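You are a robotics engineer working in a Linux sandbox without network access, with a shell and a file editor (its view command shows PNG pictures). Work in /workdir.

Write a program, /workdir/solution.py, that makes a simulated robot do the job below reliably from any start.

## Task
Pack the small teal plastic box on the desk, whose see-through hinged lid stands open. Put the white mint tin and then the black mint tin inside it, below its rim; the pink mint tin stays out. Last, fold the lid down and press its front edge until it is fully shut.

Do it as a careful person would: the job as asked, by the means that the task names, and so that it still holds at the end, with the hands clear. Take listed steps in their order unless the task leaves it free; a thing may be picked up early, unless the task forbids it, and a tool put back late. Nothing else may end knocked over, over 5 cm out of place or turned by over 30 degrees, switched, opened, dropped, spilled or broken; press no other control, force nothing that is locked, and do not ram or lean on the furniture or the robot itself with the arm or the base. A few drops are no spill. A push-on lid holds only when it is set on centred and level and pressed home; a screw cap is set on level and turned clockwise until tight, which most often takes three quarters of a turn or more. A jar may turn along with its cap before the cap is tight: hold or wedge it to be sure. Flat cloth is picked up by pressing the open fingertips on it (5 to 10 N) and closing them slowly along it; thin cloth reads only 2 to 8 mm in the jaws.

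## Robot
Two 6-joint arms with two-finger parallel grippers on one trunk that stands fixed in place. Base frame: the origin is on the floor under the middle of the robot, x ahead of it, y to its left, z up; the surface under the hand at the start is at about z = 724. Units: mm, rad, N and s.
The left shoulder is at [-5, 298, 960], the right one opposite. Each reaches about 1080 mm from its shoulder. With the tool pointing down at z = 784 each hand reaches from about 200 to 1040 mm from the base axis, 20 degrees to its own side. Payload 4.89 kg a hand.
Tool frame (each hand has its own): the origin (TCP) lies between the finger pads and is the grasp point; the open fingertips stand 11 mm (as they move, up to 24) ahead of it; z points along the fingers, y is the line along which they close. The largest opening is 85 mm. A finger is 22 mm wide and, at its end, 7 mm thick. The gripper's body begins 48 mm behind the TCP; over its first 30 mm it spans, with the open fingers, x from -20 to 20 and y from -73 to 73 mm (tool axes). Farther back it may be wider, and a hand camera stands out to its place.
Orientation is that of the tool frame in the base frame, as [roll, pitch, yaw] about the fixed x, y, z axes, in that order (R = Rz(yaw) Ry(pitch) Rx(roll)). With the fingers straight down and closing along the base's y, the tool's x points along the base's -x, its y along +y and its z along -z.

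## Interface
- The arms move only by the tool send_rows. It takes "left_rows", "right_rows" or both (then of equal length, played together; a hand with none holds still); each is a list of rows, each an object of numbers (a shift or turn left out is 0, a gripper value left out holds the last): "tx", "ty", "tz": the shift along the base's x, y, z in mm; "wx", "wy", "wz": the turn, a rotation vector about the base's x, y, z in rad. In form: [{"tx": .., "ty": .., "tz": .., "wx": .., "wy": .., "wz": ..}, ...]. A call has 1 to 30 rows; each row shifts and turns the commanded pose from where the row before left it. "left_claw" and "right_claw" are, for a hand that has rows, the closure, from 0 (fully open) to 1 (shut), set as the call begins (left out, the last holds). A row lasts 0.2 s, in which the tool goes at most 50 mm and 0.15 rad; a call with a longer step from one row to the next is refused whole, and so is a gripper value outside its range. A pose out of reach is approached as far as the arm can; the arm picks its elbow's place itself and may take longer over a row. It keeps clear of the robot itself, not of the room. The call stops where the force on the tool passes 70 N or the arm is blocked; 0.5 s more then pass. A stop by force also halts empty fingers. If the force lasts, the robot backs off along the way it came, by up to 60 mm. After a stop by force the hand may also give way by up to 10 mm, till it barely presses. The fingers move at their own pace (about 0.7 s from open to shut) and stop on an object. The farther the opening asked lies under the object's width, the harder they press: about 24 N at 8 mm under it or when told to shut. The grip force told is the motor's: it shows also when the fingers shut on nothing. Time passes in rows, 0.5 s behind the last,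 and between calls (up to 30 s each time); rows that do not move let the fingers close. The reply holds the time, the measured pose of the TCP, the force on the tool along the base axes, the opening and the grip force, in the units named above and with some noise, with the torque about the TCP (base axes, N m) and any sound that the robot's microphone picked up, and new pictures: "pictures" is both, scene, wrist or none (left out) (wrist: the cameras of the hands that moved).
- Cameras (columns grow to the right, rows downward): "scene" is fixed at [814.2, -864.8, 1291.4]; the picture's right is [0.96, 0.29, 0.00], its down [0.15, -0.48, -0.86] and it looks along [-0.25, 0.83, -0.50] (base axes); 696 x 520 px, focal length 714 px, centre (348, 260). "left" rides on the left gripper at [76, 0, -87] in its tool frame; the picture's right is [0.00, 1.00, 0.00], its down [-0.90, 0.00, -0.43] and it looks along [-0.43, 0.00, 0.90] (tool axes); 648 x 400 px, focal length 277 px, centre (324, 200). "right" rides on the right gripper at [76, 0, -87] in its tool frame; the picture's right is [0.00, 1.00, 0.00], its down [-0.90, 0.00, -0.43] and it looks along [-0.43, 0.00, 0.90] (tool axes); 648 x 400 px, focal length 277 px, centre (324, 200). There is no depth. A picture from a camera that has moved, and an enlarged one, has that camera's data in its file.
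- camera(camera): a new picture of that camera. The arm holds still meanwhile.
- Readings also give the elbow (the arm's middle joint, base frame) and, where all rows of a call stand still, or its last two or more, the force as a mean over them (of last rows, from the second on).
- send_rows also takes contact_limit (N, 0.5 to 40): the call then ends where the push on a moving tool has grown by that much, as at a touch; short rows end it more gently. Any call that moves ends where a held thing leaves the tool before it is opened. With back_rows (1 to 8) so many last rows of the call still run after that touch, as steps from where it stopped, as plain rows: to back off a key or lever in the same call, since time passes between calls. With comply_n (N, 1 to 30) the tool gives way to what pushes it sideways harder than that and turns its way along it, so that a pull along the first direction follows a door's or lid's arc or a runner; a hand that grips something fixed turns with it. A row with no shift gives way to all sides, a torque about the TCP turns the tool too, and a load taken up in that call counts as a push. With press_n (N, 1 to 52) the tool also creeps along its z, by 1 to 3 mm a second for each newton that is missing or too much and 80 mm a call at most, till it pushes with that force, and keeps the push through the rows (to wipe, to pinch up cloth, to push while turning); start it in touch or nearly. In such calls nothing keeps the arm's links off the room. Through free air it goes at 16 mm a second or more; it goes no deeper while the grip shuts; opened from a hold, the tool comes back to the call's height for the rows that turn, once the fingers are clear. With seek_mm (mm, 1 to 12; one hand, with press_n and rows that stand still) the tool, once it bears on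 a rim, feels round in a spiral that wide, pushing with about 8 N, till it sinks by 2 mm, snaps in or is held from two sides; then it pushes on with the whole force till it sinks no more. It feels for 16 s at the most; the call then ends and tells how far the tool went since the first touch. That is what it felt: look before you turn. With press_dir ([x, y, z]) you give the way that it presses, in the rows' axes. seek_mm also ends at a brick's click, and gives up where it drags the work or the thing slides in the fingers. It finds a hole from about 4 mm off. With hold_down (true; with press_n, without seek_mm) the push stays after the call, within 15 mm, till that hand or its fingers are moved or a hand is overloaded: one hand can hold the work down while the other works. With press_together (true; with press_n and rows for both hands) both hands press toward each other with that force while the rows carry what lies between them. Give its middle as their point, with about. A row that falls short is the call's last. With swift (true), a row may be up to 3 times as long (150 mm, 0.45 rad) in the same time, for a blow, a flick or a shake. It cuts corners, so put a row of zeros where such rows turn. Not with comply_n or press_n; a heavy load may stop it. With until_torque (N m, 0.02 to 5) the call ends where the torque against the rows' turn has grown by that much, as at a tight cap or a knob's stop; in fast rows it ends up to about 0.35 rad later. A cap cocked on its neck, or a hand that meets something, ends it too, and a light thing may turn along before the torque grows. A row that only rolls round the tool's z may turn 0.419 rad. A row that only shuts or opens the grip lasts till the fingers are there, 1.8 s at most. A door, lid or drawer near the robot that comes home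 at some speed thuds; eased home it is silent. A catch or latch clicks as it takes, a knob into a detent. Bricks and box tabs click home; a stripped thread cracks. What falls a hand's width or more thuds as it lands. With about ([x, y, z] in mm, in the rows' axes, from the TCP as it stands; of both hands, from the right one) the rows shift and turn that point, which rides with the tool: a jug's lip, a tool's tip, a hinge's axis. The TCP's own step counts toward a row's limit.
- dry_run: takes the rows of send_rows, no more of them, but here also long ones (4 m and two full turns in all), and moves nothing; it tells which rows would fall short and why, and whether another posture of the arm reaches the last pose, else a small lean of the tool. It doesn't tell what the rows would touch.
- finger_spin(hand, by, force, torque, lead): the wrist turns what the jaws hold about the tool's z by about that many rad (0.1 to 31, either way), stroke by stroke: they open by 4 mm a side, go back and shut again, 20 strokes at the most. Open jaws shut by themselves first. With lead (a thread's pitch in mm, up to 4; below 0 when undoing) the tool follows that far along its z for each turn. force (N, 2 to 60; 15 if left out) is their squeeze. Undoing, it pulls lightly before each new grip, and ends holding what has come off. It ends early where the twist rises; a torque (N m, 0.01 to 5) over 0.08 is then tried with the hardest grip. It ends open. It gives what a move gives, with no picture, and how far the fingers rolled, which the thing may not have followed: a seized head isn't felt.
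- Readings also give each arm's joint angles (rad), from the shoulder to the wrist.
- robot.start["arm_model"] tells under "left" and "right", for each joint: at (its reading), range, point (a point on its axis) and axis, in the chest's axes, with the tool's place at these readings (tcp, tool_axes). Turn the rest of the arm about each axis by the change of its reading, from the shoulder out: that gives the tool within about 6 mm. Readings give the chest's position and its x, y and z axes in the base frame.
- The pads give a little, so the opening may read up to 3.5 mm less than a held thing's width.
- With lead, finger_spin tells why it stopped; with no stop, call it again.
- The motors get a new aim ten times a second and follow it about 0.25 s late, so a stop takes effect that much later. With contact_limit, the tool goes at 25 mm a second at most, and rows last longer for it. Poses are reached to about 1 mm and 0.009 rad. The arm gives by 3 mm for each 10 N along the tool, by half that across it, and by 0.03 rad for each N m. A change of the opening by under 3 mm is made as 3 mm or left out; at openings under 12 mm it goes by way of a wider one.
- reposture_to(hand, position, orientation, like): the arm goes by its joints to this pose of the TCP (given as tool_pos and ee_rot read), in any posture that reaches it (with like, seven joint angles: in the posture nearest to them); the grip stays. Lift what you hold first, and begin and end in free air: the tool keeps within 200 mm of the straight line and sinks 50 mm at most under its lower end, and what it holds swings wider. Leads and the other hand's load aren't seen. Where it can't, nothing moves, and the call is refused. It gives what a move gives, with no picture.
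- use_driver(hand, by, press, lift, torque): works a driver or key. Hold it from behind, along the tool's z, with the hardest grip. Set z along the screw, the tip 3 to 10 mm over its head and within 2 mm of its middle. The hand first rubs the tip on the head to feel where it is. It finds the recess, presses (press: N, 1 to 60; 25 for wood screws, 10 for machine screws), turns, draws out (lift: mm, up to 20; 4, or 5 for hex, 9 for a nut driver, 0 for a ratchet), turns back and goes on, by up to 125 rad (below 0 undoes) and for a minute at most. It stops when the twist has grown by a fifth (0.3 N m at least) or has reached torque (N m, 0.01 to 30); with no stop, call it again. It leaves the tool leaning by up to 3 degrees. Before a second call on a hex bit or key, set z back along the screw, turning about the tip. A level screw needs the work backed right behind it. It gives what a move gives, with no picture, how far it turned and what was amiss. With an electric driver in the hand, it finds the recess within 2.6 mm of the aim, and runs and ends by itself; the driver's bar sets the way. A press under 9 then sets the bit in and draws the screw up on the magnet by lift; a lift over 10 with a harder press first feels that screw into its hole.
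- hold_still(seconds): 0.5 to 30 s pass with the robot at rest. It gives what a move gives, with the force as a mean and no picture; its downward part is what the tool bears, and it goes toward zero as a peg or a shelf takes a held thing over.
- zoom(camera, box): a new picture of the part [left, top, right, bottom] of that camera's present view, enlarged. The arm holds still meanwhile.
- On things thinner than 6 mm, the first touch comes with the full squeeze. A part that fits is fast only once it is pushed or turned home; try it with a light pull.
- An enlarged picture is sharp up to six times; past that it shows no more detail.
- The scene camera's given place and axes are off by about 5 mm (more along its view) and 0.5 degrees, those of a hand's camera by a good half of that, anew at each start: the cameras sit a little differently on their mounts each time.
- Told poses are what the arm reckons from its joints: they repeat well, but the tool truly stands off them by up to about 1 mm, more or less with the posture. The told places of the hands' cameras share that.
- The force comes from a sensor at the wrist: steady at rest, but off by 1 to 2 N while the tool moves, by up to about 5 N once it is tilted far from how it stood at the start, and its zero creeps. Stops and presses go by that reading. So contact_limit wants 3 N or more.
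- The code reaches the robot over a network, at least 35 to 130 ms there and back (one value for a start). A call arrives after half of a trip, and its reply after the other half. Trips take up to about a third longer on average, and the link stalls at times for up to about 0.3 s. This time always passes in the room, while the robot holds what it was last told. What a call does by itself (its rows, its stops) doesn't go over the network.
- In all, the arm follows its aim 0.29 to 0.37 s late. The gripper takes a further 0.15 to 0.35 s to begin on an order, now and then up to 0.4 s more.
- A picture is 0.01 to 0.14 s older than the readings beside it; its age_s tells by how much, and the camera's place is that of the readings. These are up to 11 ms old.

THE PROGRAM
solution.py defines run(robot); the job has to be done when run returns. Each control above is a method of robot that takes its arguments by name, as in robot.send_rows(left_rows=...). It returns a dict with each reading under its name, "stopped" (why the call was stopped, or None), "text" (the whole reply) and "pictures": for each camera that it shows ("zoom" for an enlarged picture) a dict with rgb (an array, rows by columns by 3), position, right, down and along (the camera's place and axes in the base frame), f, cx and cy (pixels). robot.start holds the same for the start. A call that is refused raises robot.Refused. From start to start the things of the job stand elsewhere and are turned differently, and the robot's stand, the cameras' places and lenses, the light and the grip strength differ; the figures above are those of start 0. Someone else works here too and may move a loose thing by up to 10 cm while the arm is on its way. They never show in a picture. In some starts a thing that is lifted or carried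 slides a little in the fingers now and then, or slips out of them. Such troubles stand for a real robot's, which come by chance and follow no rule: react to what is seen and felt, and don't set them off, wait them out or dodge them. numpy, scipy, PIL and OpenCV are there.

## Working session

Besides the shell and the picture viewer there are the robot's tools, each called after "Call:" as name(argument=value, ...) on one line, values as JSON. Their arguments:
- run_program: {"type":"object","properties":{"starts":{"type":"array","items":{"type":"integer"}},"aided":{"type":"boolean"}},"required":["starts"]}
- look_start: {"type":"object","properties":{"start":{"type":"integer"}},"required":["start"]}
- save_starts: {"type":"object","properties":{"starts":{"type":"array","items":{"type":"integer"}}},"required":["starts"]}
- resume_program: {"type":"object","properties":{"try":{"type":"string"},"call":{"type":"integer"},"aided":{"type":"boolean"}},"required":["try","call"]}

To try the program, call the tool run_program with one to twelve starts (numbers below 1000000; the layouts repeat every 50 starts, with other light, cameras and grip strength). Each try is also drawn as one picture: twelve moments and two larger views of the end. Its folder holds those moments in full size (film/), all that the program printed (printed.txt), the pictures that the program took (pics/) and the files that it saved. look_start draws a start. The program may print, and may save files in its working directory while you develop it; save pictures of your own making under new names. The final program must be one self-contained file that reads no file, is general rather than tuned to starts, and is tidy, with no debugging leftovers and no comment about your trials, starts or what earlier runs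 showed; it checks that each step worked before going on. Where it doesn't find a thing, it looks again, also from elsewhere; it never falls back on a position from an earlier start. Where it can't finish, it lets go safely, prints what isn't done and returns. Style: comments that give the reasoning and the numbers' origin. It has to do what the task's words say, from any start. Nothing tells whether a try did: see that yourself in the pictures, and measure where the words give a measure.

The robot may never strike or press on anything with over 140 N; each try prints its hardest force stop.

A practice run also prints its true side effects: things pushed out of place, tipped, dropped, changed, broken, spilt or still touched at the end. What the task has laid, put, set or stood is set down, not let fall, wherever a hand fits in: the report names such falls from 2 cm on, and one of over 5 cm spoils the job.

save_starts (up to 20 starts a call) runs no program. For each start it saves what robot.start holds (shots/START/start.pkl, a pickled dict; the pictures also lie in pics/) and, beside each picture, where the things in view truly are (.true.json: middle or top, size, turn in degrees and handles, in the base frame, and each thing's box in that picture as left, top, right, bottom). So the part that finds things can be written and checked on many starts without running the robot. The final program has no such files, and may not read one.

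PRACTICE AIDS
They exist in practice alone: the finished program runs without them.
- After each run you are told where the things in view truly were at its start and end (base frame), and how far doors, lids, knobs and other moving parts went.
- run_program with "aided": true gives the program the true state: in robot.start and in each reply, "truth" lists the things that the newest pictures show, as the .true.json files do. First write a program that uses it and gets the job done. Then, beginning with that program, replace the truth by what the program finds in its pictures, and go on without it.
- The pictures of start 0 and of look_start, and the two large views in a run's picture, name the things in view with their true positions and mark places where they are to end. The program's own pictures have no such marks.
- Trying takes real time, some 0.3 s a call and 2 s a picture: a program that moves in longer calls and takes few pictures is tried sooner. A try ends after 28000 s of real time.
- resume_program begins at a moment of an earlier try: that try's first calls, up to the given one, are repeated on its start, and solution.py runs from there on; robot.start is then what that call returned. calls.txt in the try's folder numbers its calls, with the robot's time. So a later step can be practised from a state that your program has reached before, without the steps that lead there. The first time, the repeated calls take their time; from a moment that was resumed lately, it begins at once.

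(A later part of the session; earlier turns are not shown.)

View /workdir/tmp/sheet0.png

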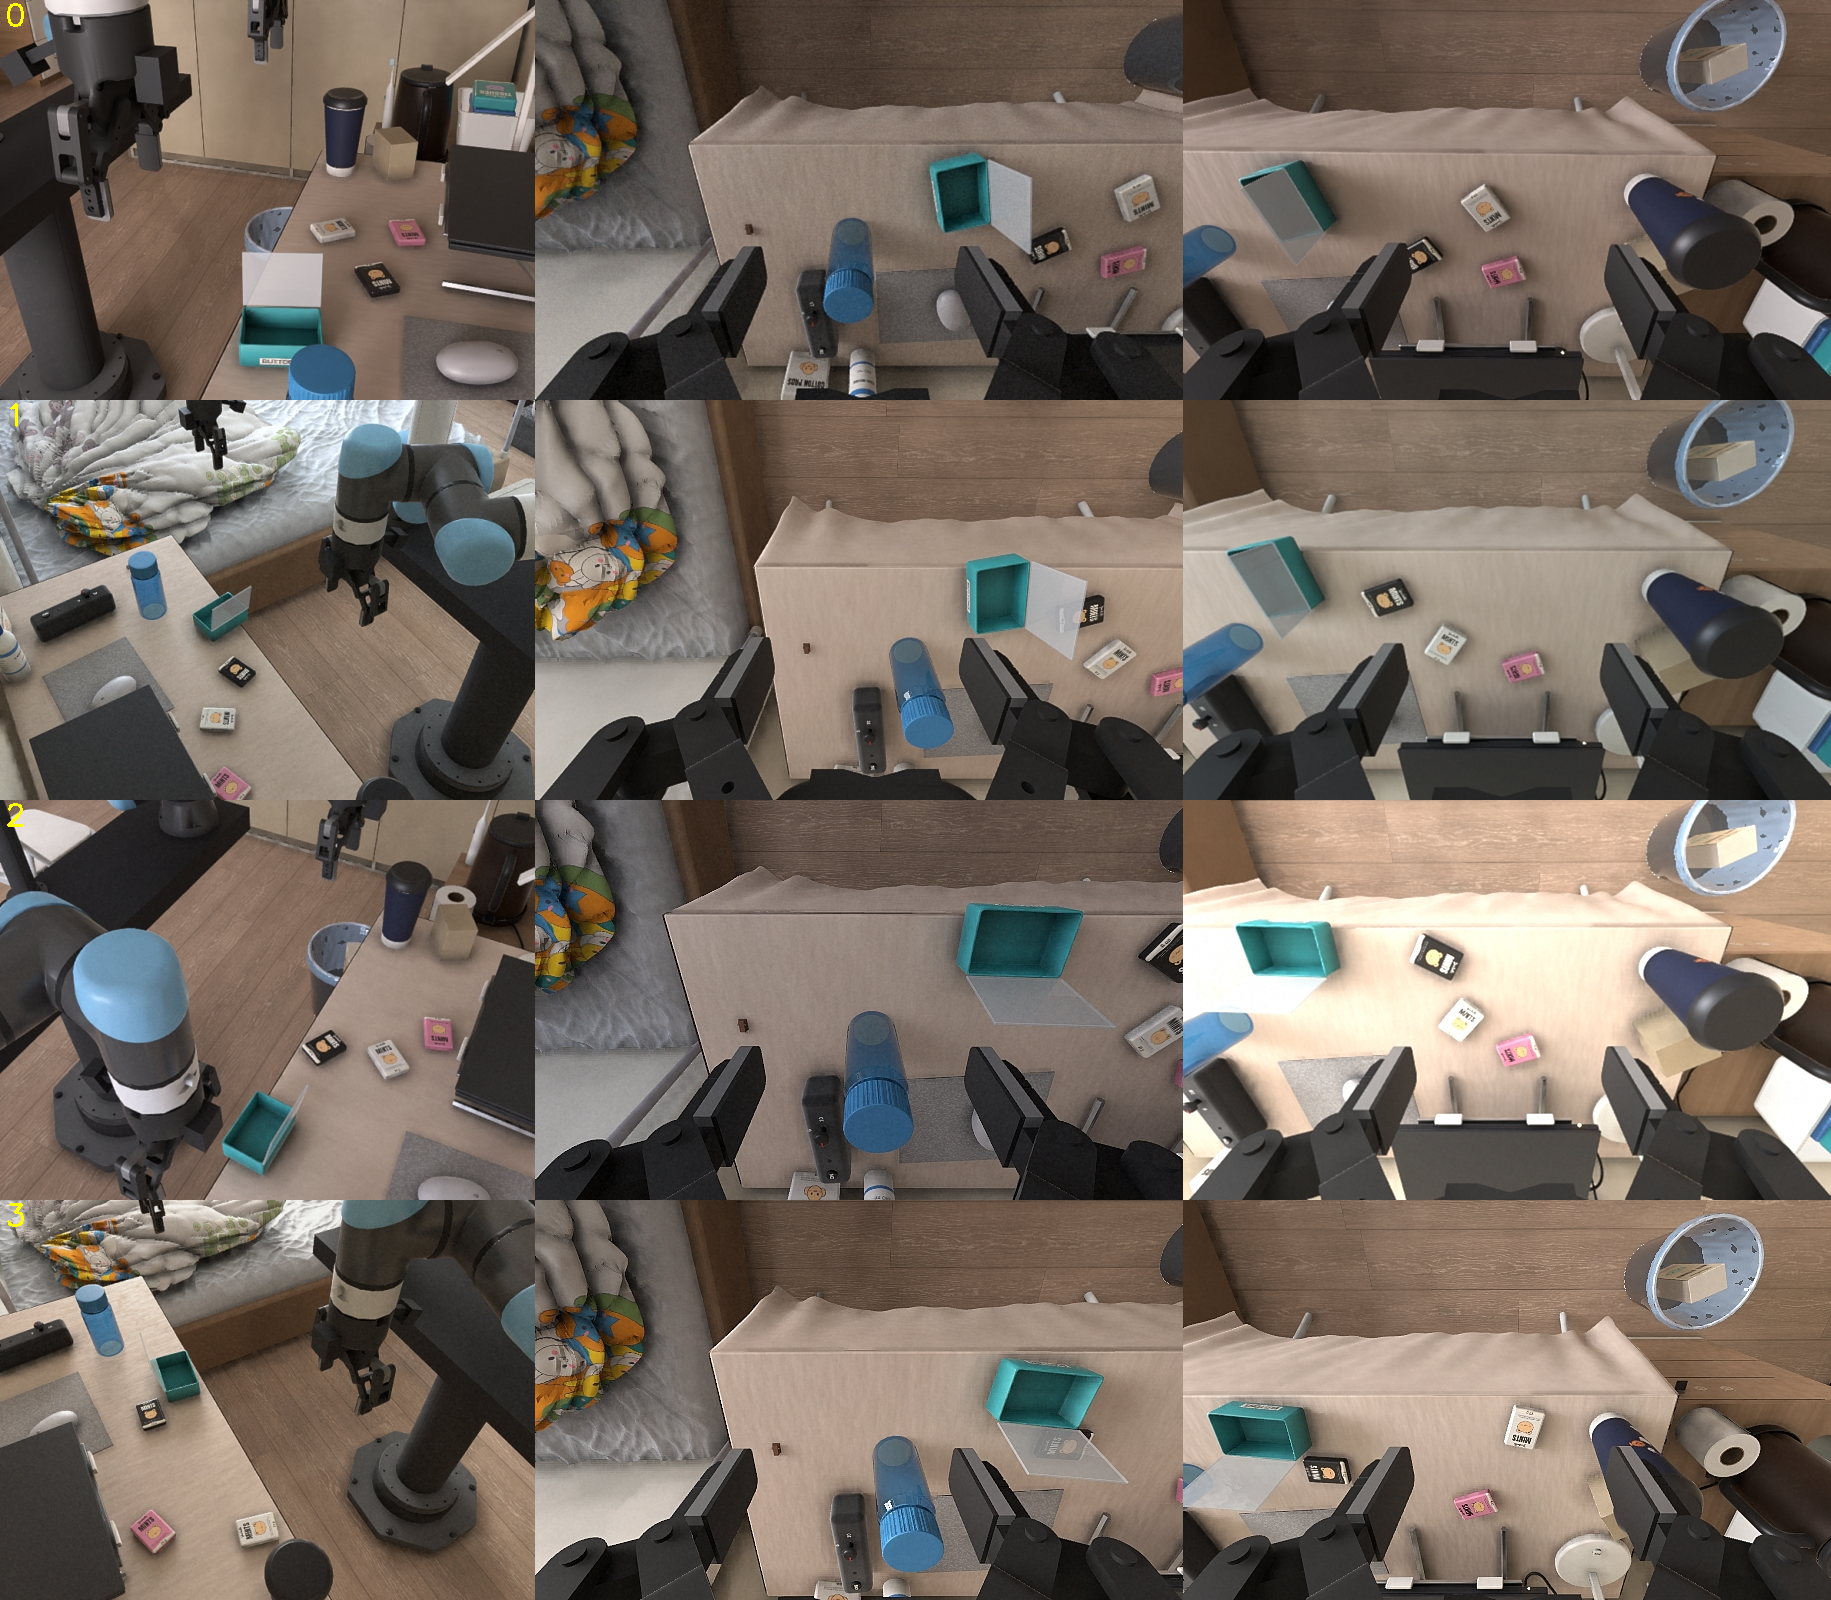

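View /workdir/tmp/sheet20.png

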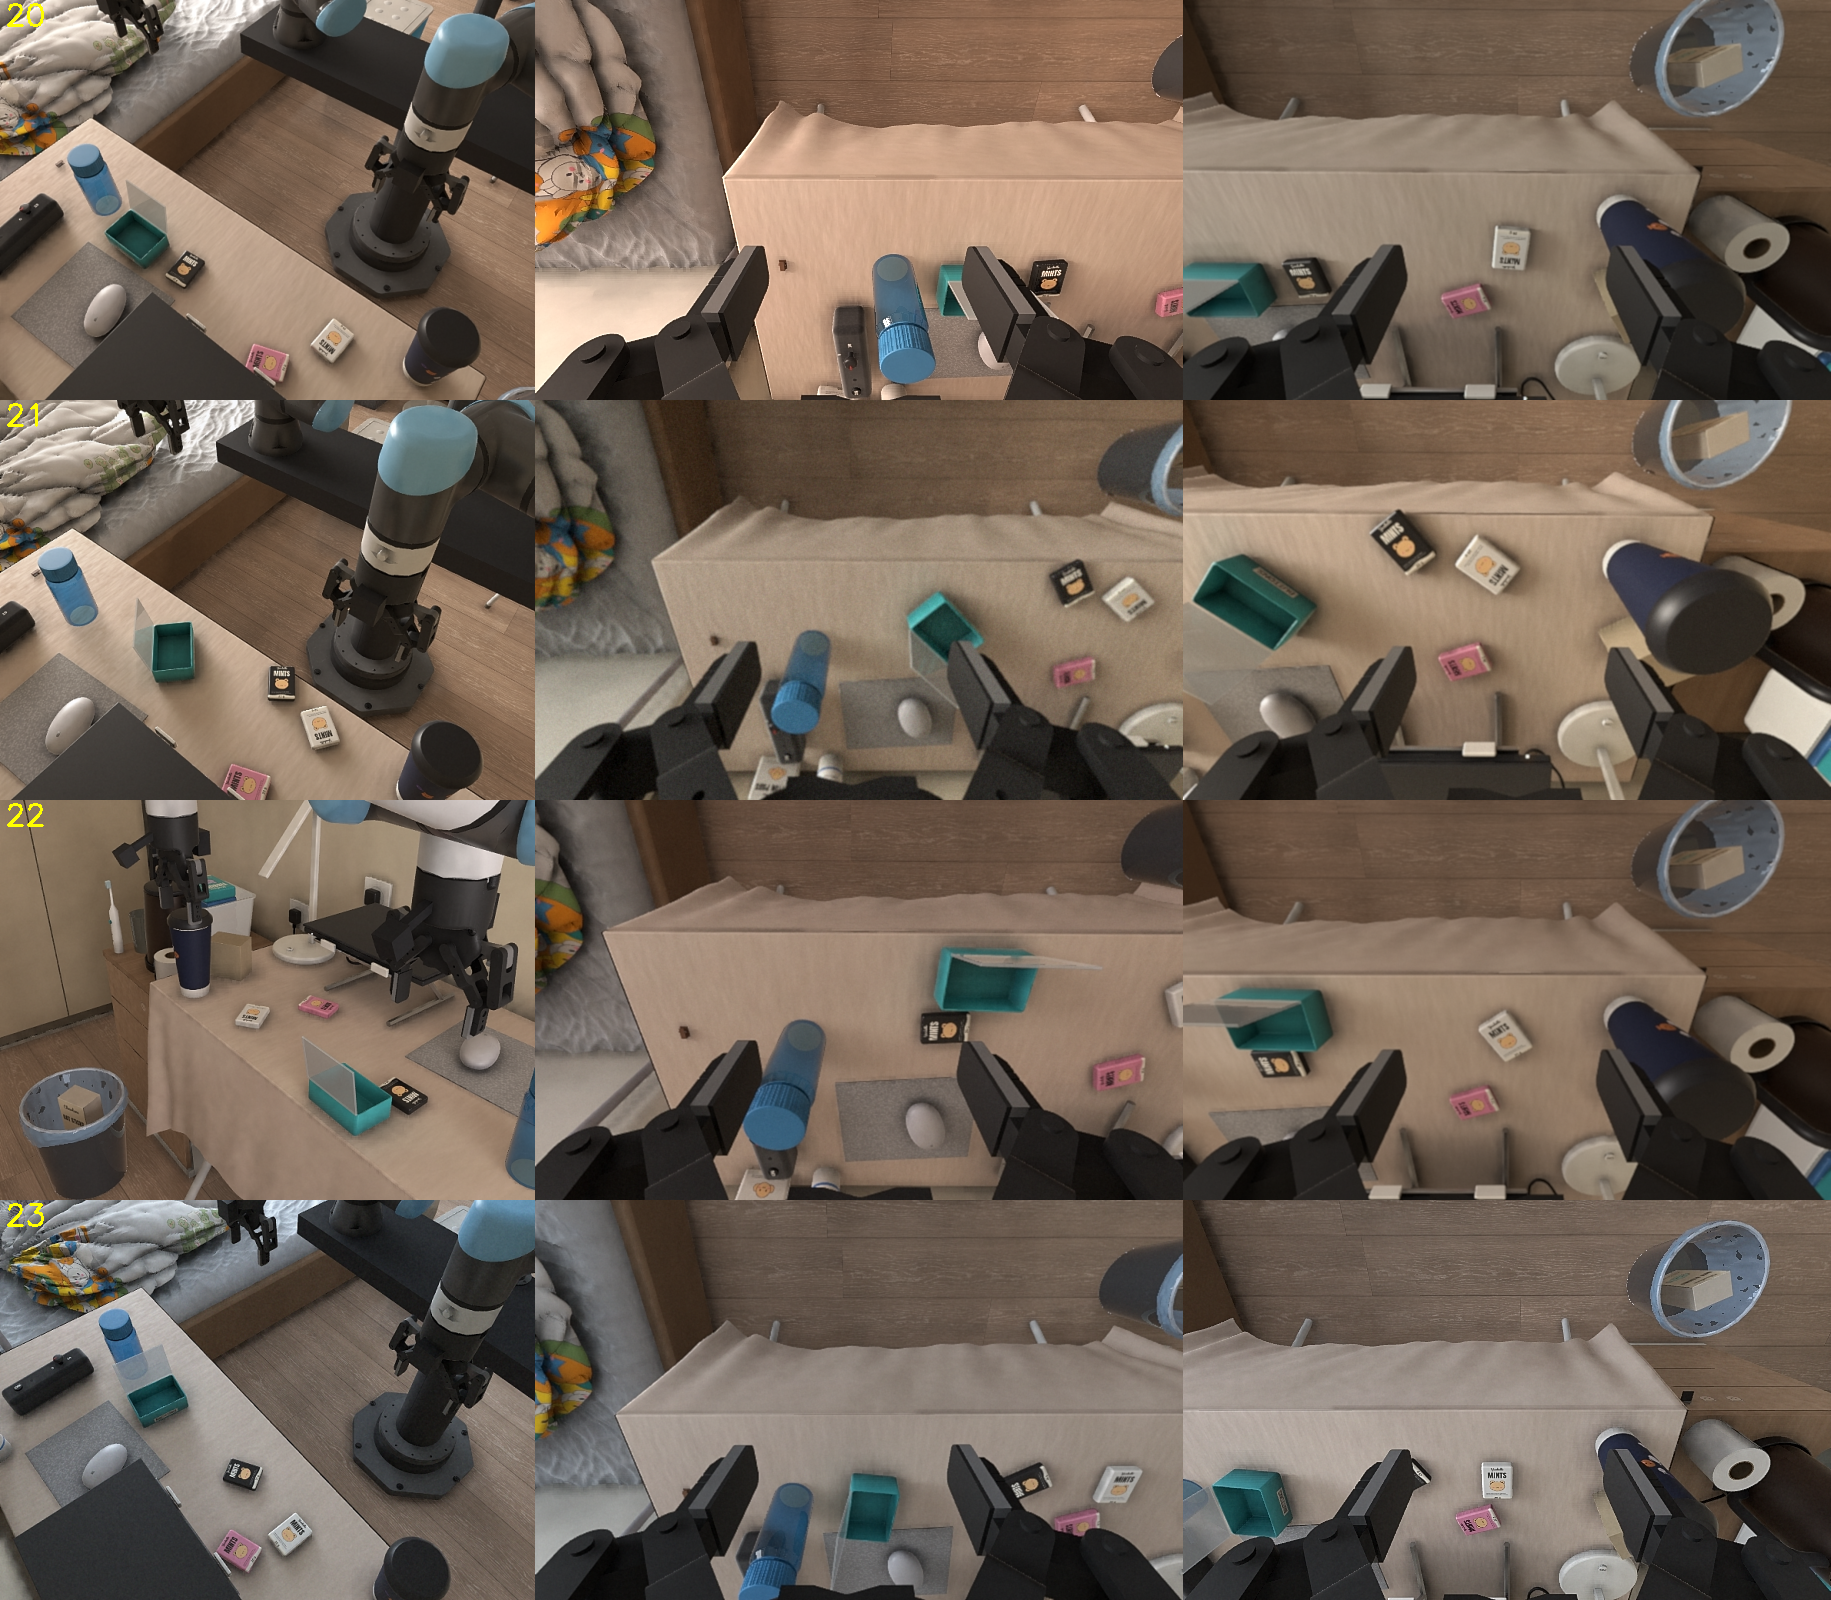

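```bash
cd /workdir; cat > explib.py <<'E'
import numpy as np, pickle, time
from scipy.spatial.transform import Rotation as Rot
def Rdown(a):
    # tool x (camera side) points along heading a
    c,s=np.cos(a),np.sin(a)
    return np.array([[c,s,0],[s,-c,0],[0,0,-1.]])
class A:
    def __init__(s,robot):
        s.r=robot; s.last=robot.start; s.n=0
    def pose(s,h='right'):
        return np.array(s.last[h+'_tool_pos']),Rot.from_euler('xyz',s.last[h+'_ee_rot']).as_matrix()
    def head(s,h='right'):
        R=s.pose(h)[1]; return np.arctan2(R[1,0],R[0,0])
    def send(s,h,rows,**k):
        s.last=s.r.send_rows(**{h+'_rows':rows},**k)
        L=s.last
        print('  ',h,L['clock'],L[h+'_tool_pos'],L[h+'_ee_rot'],'F',L[h+'_wrist_force'],'T',L[h+'_torque'],'w',L[h+'_gripper_width'],L[h+'_grasp_force'],'j6',L[h+'_joint angles'][-1],L['stopped'],[l for l in L['text'].split('\n') if not l.startswith(('left_','right_','chest','clock'))])
        return L
    def go(s,p,a=None,h='right',step=40,claw=None,**k):
        p0,R0=s.pose(h)
        d=np.array(p,float)-p0
        w=np.zeros(3)
        if a is not None:
            a0=s.head(h); da=(a-a0+np.pi)%(2*np.pi)-np.pi
            j=s.last[h+'_joint angles']; sg=-1 if h=='right' else 1
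            base=np.array([60,-420 if h=='right' else 420])
            az=lambda q:np.arctan2(*(q[:2]-base)[::-1])+sg*np.arcsin(127/np.linalg.norm(q[:2]-base))
            j6=j[-1]+sg*(da-(az(np.array(p,float))-az(p0)))
            if abs(j6)>np.pi: da-=np.sign(j6)*sg*2*np.pi
            w=np.array([0,0,da])
        n=int(max(1,np.ceil(np.linalg.norm(d)/step),np.ceil(np.linalg.norm(w)/0.145)))
        rows=[dict(zip(['tx','ty','tz','wx','wy','wz'],map(float,np.r_[d,w]/n)))]*n
        if claw is not None: k[h+'_claw']=claw
        for i in range(0,n,30): L=s.send(h,rows[i:i+30],**k)
        return L
    def save(s,name,p):
        pickle.dump(p,open(name+'.pkl','wb'))
    def cam(s,c,name):
        p=s.r.camera(camera=c)['pictures'][c]; s.save(name,p); return p
    def zoom(s,c,pic,P,half,name):
        u,v=proj(pic,P); H,W=pic['rgb'].shape[:2]
        hv=half*H/W
        b=[int(np.clip(u-half,0,W-2*half)),int(np.clip(v-hv,0,H-2*hv))]; b+= [b[0]+int(2*half),b[1]+int(2*hv)]
        L=s.r.zoom(camera=c,box=b); p=L['pictures']['zoom']; s.save(name,p); print(name,b,p['rgb'].shape,p['f'],p['cx'],p['cy']); return p
def proj(p,P):
    d=np.asarray(P,float)-p['position']; z=d@p['along']
    return p['cx']+p['f']*(d@p['right'])/z,p['cy']+p['f']*(d@p['down'])/z
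def things(st):
    t=st['truth']
    return t
E
cat explib.py > solution.py; cat >> solution.py <<'E'
def run(robot):
    a=A(robot)
    print(str(robot.start['truth'])[:600])
    sc=robot.start['pictures']['scene']
    a.zoom('scene',sc,[572,-486,1110],170,'grip0')
    box=np.array([674,-328,745.]); yaw=np.radians(14)
    a.go([674,-328,900],yaw-np.pi/2)
    p=a.cam('right','box_hover'); a.zoom('right',p,box,110,'box_zoom')
    a.zoom('scene',sc,[674,-328,780],100,'box_scene')
    a.go([674,-328,900],claw=1-70/85)
    a.go([674,-328,900],step=1)
    a.go([690,-30,900],np.pi)
    a.go([560,250,1050],h='left')
    a.go([690,-30,800],np.radians(-54+180),claw=0)
    p=a.cam('right','w_hover'); a.zoom('right',p,[690,-30,739],100,'w_zoom')
    a.go([690,-30,800],np.radians(107),claw=1-70/85)
    a.go([690,-30,800])
    a.zoom('scene',sc,[690,-30,860],120,'grip1')
    a.go([690,-30,800],np.radians(197))
    a.zoom('scene',sc,[690,-30,860],120,'grip2')
    a.go([784,-150,830],np.radians(-148),claw=0)
    p=a.cam('right','b_hover'); a.zoom('right',p,[784,-150,739],100,'b_zoom')
E
```

```text
(no output)
```

Call:
run_program(starts=[0], aided=true)

```text
start 0: the program ran to its end; ended at 22 s after 20 calls; force stops 0; side effects: none; picture: runs/003_start0/film.png
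truly, at the start (base frame, mm): mint tin middle [690.0, -30.0, 732.0], turned -54.0 degrees; buttons box middle [674.0, -328.0, 745.0], turned 14.0 degrees; mint tin middle [784.0, -150.0, 732.0], turned -148.0 degrees; buttons box lid middle [663.0, -284.0, 808.0], turned to 100.0 degrees (shut 0.0, open 110.0); bottle cap middle [760.0, -500.0, 876.0], turned 180.0 degrees; cup lid middle [660.0, 220.0, 894.0], turned 180.0 degrees; drinking bottle middle [760.0, -500.0, 806.0], turned 180.0 degrees; takeaway cup middle [660.0, 220.0, 805.0], turned 180.0 degrees; mint tin middle [820.0, 0.0, 732.0], turned -160.0 degrees; hair clip jaw middle [751.0, -680.0, 732.0], turned to -0.0 degrees (shut 0.0, open 30.0); portable speaker volume dial middle [890.0, -568.0, 796.0], turned to 0.0 degrees (shut 0.0, open 180.0); hair clip middle [750.0, -680.0, 728.0], turned 180.0 degrees; small card box middle [770.0, 250.0, 767.0], turned -150.0 degrees
truly, at the end (base frame, mm): mint tin middle [724.0, 56.0, 732.0], turned -54.0 degrees; buttons box middle [674.0, -328.0, 745.0], turned 14.0 degrees; mint tin middle [784.0, -150.0, 732.0], turned -148.0 degrees; buttons box lid middle [663.0, -284.0, 808.0], turned to 100.0 degrees (shut 0.0, open 110.0); mint tin middle [820.0, 0.0, 732.0], turned -160.0 degrees; cup lid middle [660.0, 220.0, 894.0], turned 180.0 degrees; computer mouse middle [930.0, -300.0, 746.0], turned -160.0 degrees; laptop stand middle [979.0, -40.0, 789.0], turned -90.0 degrees; laptop lid middle [986.0, -40.0, 859.0], turned to -0.0 degrees (shut 0.0, open 115.0); laptop middle [987.0, -40.0, 848.0], turned -90.0 degrees; mouse mat middle [940.0, -330.0, 726.0], turned -176.0 degrees; takeaway cup middle [660.0, 220.0, 805.0], turned 180.0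 degrees; small card box middle [770.0, 250.0, 767.0], turned -150.0 degrees; drinking bottle middle [760.0, -500.0, 806.0], turned 180.0 degrees; bottle cap middle [760.0, -500.0, 876.0], turned 180.0 degrees; desk lamp head middle [949.0, 235.0, 1045.0], turned to 48.0 degrees (shut 0.0, open 60.0)
truly, parts that move: buttons box lid turns from 0 (shut) to 110 (open) degrees: 100 at the start, 100 to 100 on the way, 100 at the end; hair clip jaw turns from 0 (shut) to 30 (open) degrees: -0 at the start, -0 to -0 on the way, -0 at the end; portable speaker volume dial turns from 0 (shut) to 180 (open) degrees: 0 at the start, 0 to 0 on the way, 0 at the end; portable speaker power button slides from 0 (shut) to 2 (open) mm: -0 at the start, -0 to -0 on the way, -0 at the end; laptop lid turns from 0 (shut) to 115 (open) degrees: -0 at the start, -0 to -0 on the way, -0 at the end; desk lamp head turns from 0 (shut) to 60 (open) degrees: 48 at the start, 48 to 48 on the way, 48 at the end
0, 767.0], 
grip0 [0, 39, 340, 293] (520, 696, 3) 1462.3 712.4 452.4
   right 3.4 [673.5, -327.3, 900.6] [-3.14, 0.0, -1.324] F [0.3, -0.3, 0.0] T [0.05, 0.02, 0.05] w 85.2 0.1 j6 -1.885 None ["right joints allow a turn about the tool's z of: [4.887, -1.047]"]
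box_zoom [213, 91, 433, 226] (400, 648, 3) 816.3 326.9 322.2
box_scene [269, 343, 469, 492] (520, 696, 3) 2485.9 274.9 -288.1
   right 5.1 [673.7, -328.6, 900.4] [-3.138, 0.0, -1.324] F [0.9, -0.4, 0.0] T [0.05, 0.11, 0.02] w 69.9 0.0 j6 -1.887 None ["right joints allow a turn about the tool's z of: [4.887, -1.047]"]
   right 6.0 [674.1, -327.3, 899.4] [-3.14, 0.0, -1.324] F [0.1, -0.2, -0.2] T [0.03, -0.01, 0.05] w 69.9 0.1 j6 -1.885 None ["right joints allow a turn about the tool's z of: [4.887, -1.047]"]
   right 9.2 [687.3, -69.3, 899.2] [-3.14, -0.003, -2.899] F [0.5, -0.1, 0.2] T [0.02, 0.03, 0.04] w 70.5 0.0 j6 0.08 None ['right hand out of reach, approached as far as the arm can: row 12 (row 12: the arm would meet the other arm; short by 17.0 mm and 0.105 rad)', "right joints allow a turn about the tool's z of: [2.967, -3.142]"]
   left 11.3 [559.5, 250.4, 1050.0] [-3.138, 0.0, 3.142] F [-0.4, -0.4, -0.3] T [0.07, -0.07, 0.01] w 85.2 0.0 j6 0.07 None ["left joints allow a turn about the tool's z of: [3.142, -2.967]"]
   right 13.8 [690.5, -30.0, 799.6] [-3.138, 0.002, 2.196] F [0.4, 0.0, 0.2] T [-0.04, 0.03, 0.02] w 85.2 0.1 j6 1.319 None ["right joints allow a turn about the tool's z of: [1.745, -4.363]"]
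w_zoom [223, 145, 423, 268] (400, 648, 3) 898.0 327.2 178.9
   right 15.9 [690.0, -30.5, 800.2] [3.14, 0.003, 1.869] F [0.6, -0.4, 0.2] T [0.06, 0.05, 0.04] w 69.9 0.1 j6 1.646 None ["right joints allow a turn about the tool's z of: [1.396, -4.712]"]
   right 16.8 [690.0, -30.5, 800.2] [3.14, 0.003, 1.869] F [0.5, -0.2, 0.1] T [0.02, 0.04, 0.04] w 69.9 0.1 j6 1.646 None ["right joints allow a turn about the tool's z of: [1.396, -4.712]"]
grip1 [322, 134, 562, 313] (520, 696, 3) 2071.6 75.4 365.9
   right 19.8 [689.3, -29.9, 799.5] [3.14, 0.004, -2.843] F [0.3, 0.0, 0.0] T [0.01, 0.02, 0.05] w 70.5 0.2 j6 0.073 None ["right joints allow a turn about the tool's z of: [2.967, -3.142]"]
grip2 [322, 134, 562, 313] (520, 696, 3) 2071.6 75.4 365.9
   right 21.5 [784.9, -150.4, 830.1] [-3.142, 0.0, -2.583] F [0.1, 0.4, 0.2] T [-0.04, 0.01, 0.04] w 85.2 0.0 j6 -0.377 None ["right joints allow a turn about the tool's z of: [3.316, -2.618]"]
b_zoom [224, 125, 424, 248] (400, 648, 3) 898.0 324.0 243.7
```

```bash
cd /workdir; ls runs/003_start0 runs/003_start0/pics; head -c 900 runs/003_start0/printed.txt; cat > mk.py <<'E'
import pickle,sys,numpy as np,cv2
def load(n):
    if n.endswith('.pkl'): return pickle.load(open(n,'rb'))['rgb'][:,:,::-1]
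    return cv2.imread(n)
def grid(ims,cols,out):
    H=max(i.shape[0] for i in ims); W=max(i.shape[1] for i in ims)
    rows=(len(ims)+cols-1)//cols
    G=np.zeros((rows*H,cols*W,3),np.uint8)
    for k,i in enumerate(ims): G[k//cols*H:k//cols*H+i.shape[0],k%cols*W:k%cols*W+i.shape[1]]=i
    cv2.imwrite(out,G)
if __name__=='__main__':
    grid([load(n) for n in sys.argv[3:]],int(sys.argv[2]),sys.argv[1])
E
cd runs/003_start0; python3 ../../mk.py ../../tmp/a.png 3 grip0.pkl grip1.pkl grip2.pkl box_hover.pkl box_zoom.pkl box_scene.pkl w_hover.pkl b_hover.pkl b_zoom.pkl
```

```text
runs/003_start0:
b_hover.pkl
b_zoom.pkl
box_hover.pkl
box_scene.pkl
box_zoom.pkl
calls.txt
film
film.png
grip0.pkl
grip1.pkl
grip2.pkl
pics
printed.txt
solution.py
w_hover.pkl
w_zoom.pkl

runs/003_start0/pics:
000_left.json
000_left.png
000_right.json
000_right.png
000_scene.json
000_scene.png
001_zoom.json
001_zoom.png
003_right.json
003_right.png
004_zoom.json
004_zoom.png
005_zoom.json
005_zoom.png
013_right.json
013_right.png
014_zoom.json
014_zoom.png
018_zoom.json
018_zoom.png
020_zoom.json
020_zoom.png
022_right.json
022_right.png
023_zoom.json
023_zoom.png
[{'name': 'mint tin', 'centre': [690.0, -30.0, 732.0], 'size': [50.0, 70.0, 14.0], 'yaw': -54.0, 'tilt': 0, 'foot_top_z': [725.0, 739.0]}, {'name': 'buttons box', 'centre': [674.0, -328.0, 745.0], 'size': [110.0, 75.0, 40.0], 'yaw': 14.0, 'tilt': 0, 'foot_top_z': [725.0, 765.0]}, {'name': 'mint tin', 'centre': [784.0, -150.0, 732.0], 'size': [50.0, 70.0, 14.0], 'yaw': -148.0, 'tilt': 0, 'foot_top_z': [725.0, 739.0]}, {'name': 'buttons box lid', 'centre': [663.0, -284.0, 808.0], 'handles': [[661.0, -278.0, 849.0]], 'moves': 'turns', 'axis': [-0.97, -0.25, 0.0], 'pivot': [665.0, -292.0, 767.0], 
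grip0 [0, 39, 340, 293] (520, 696, 3) 1462.3 712.4 452.4
   right 3.4 [673.5, -327.3, 900.6] [-3.14, 0.0, -1.324] F [0.3, -0.3, 0.0] T [0.05, 0.02, 0.05] w 85.2 0.1 j6 -1.885 None ["right joints allow a turn about the tool's z of: [4.887, -1.047]"]
box_zoom [213, 91, 433, 226] (400, 648, 3) 816.3 3
```

View /workdir/tmp/a.png

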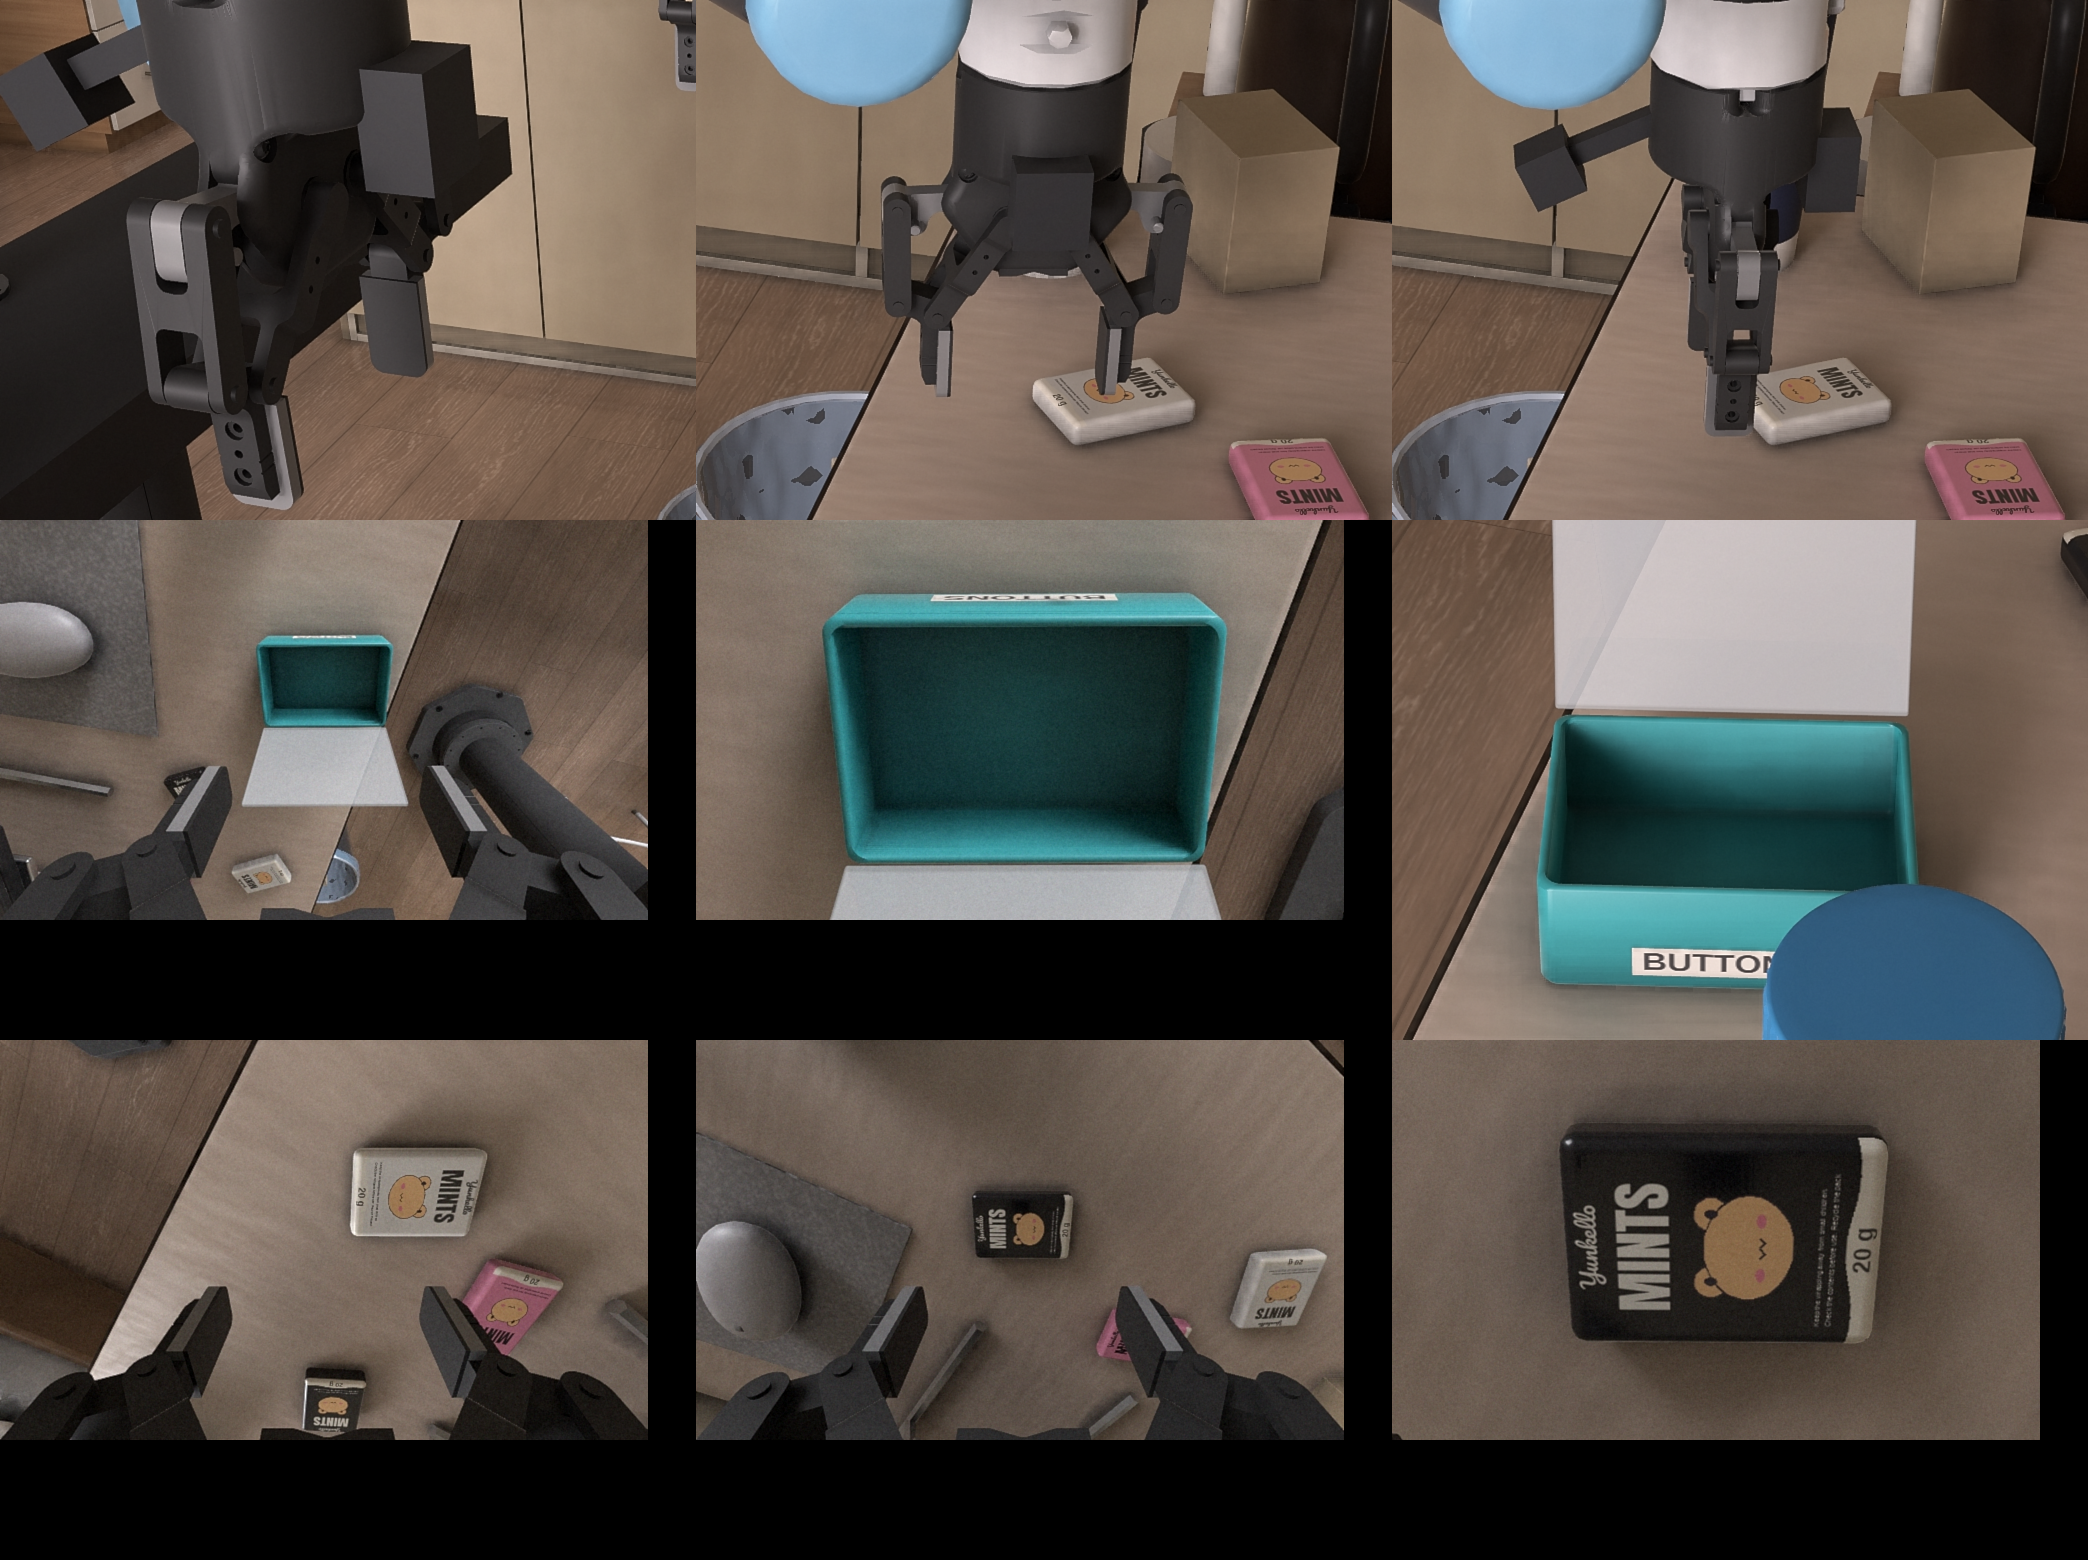

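```bash
cd /workdir; cat > rect.py <<'E'
import pickle,numpy as np,cv2
from explib import *
def rect(p,O,ex,ey,xr,yr,s=4,grid=10):
    xs=np.arange(xr[0],xr[1],1/s); ys=np.arange(yr[0],yr[1],1/s)
    X,Y=np.meshgrid(xs,ys)
    P=np.array(O)+X[...,None]*np.array(ex)+Y[...,None]*np.array(ey)
    u,v=proj(p,P)
    im=cv2.remap(p['rgb'][:,:,::-1].copy(),(u-.5).astype('f4'),(v-.5).astype('f4'),cv2.INTER_CUBIC)
    im=(255*(im/255.)**0.7).astype('u1')
    if grid:
        o=im.copy()
        for x in range(int(np.ceil(xr[0]/grid))*grid,int(xr[1]),grid):
            c=int((x-xr[0])*s); cv2.line(o,(c,0),(c,im.shape[0]),(0,255,255),1)
        for y in range(int(np.ceil(yr[0]/grid))*grid,int(yr[1]),grid):
            c=int((y-yr[0])*s); cv2.line(o,(0,c),(im.shape[1],c),(0,255,255),1)
        im=cv2.addWeighted(im,.75,o,.25,0)
        for x in range(int(np.ceil(xr[0]/20))*20,int(xr[1]),20): cv2.putText(im,str(x),(int((x-xr[0])*s)-8,12),0,.4,(0,0,255),1)
        for y in range(int(np.ceil(yr[0]/20))*20,int(yr[1]),20): cv2.putText(im,str(y),(0,int((y-yr[0])*s)+4),0,.4,(0,0,255),1)
    return im
if __name__=='__main__':
    from mk import grid
    L=lambda n:pickle.load(open(f'runs/003_start0/{n}.pkl','rb'))
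    R=Rdown(1.869); a=rect(L('grip1'),[690,-30.5,800.2],R[:,1],R[:,2],(-100,100),(-170,40),3.5)
    R=Rdown(-2.843); b=rect(L('grip2'),[689.3,-29.9,799.5],-R[:,0],R[:,2],(-110,90),(-170,40),3.5)
    y=np.radians(14); ex=[np.cos(y),np.sin(y),0]; ey=[-np.sin(y),np.cos(y),0]
    c=rect(L('box_zoom'),[674,-328,765],ex,ey,(-70,70),(-50,50),5)
    y=np.radians(-148); ex=[np.cos(y),np.sin(y),0]; ey=[np.sin(y),-np.cos(y),0]
    d=rect(L('b_zoom'),[784,-150,739],ex,ey,(-40,40),(-45,45),7)
    grid([a,b,c,d],2,'tmp/a.png')
E
python3 rect.py
```

```text
(no output)
```

View /workdir/tmp/a.png

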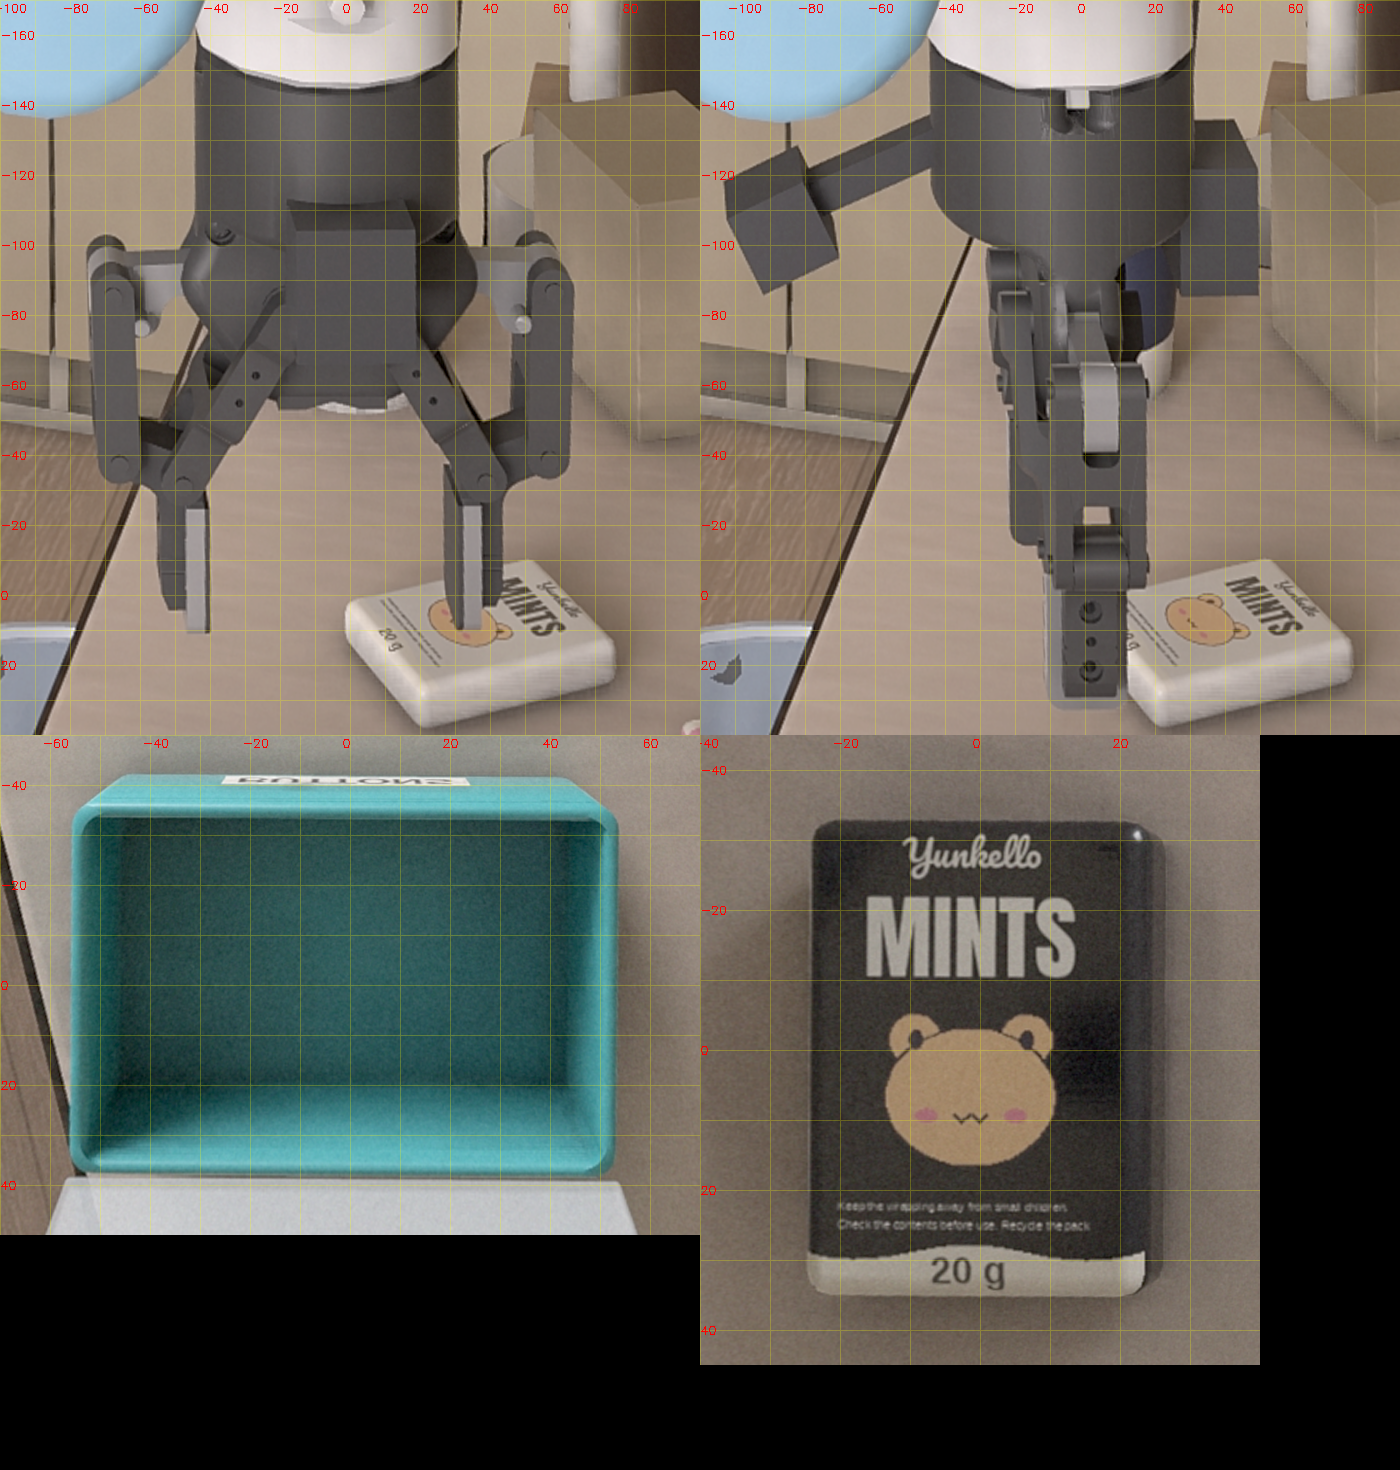

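```bash
cd /workdir; cat explib.py > solution.py; cat >> solution.py <<'E'
def run(robot):
    a=A(robot)
    sc=robot.start['pictures']['scene']
    a.go([560,250,1050],h='left')
    box=np.array([674,-328,745.]); yaw=np.radians(14)
    ex=np.array([np.cos(yaw),np.sin(yaw),0]); ey=np.array([-np.sin(yaw),np.cos(yaw),0]); ez=np.array([0,0,1.])
    def tr():
        L=robot.camera(camera='scene')
        for t in L['truth']:
            if 'buttons' in t['name']: print('     ',t['name'],t['centre'],t.get('yaw'),t.get('tilt'),t.get('now'))
    a.go([674,-328,900],yaw-np.pi/2,claw=1-70/85)
    a.go([674,-328,790],yaw-np.pi/2)
    a.go([674,-328,790],yaw-np.pi/2)
    print('descend')
    a.go([674,-328,740],yaw-np.pi/2,step=3,contact_limit=4)
    a.zoom('scene',sc,[674,-328,790],100,'in1'); tr()
    p=a.pose()[0]
    a.go(p+[0,0,2])
    for w in (73,76,79,82):
        print('open',w)
        a.send('right',[{}]*5,right_claw=1-w/85)
    tr()
    a.send('right',[{}]*5,right_claw=1-68/85)
    a.go([674,-328,900],claw=1-68/85); tr()
    # lid
    piv=np.array([674,-328,767.])+37.5*ey
    def tip(ang,r,off):
        t=np.radians(ang); u=-ey*np.cos(t)+ez*np.sin(t); n=ey*np.sin(t)+ez*np.cos(t)
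        return piv+r*u+off*n
    # tip point = front lower edge of the closed fingers
    tcp=lambda q:q+11*ey+24*ez
    a.go(tcp(tip(100,65,12))+50*ez,claw=1)
    a.go(tcp(tip(100,65,12)),step=10,contact_limit=4)
    for ang in (100,90,80,70,60,50,40,30,20,12):
        print('ang',ang)
        a.go(tcp(tip(ang,65,2)),step=3,contact_limit=8); tr()
    a.zoom('scene',sc,[674,-328,790],100,'lid1')
    p=a.pose()[0]; 
    q=np.array([674,-328,p[2]+3])-24*ey
    a.go(q)
    for k in range(14):
        a.send('right',[{'tz':-2},{},{}]); tr()
        if abs(a.last['right_wrist_force'][2])>35: break
    a.zoom('scene',sc,[674,-328,790],100,'lid2')
    a.go([674,-328,900])
    a.send('right',[{}]*3,right_claw=0)
    a.zoom('scene',sc,[674,-328,790],100,'lid3')
    p=a.cam('right','shut'); a.zoom('right',p,box,110,'lid4')
E
```

```text
(no output)
```

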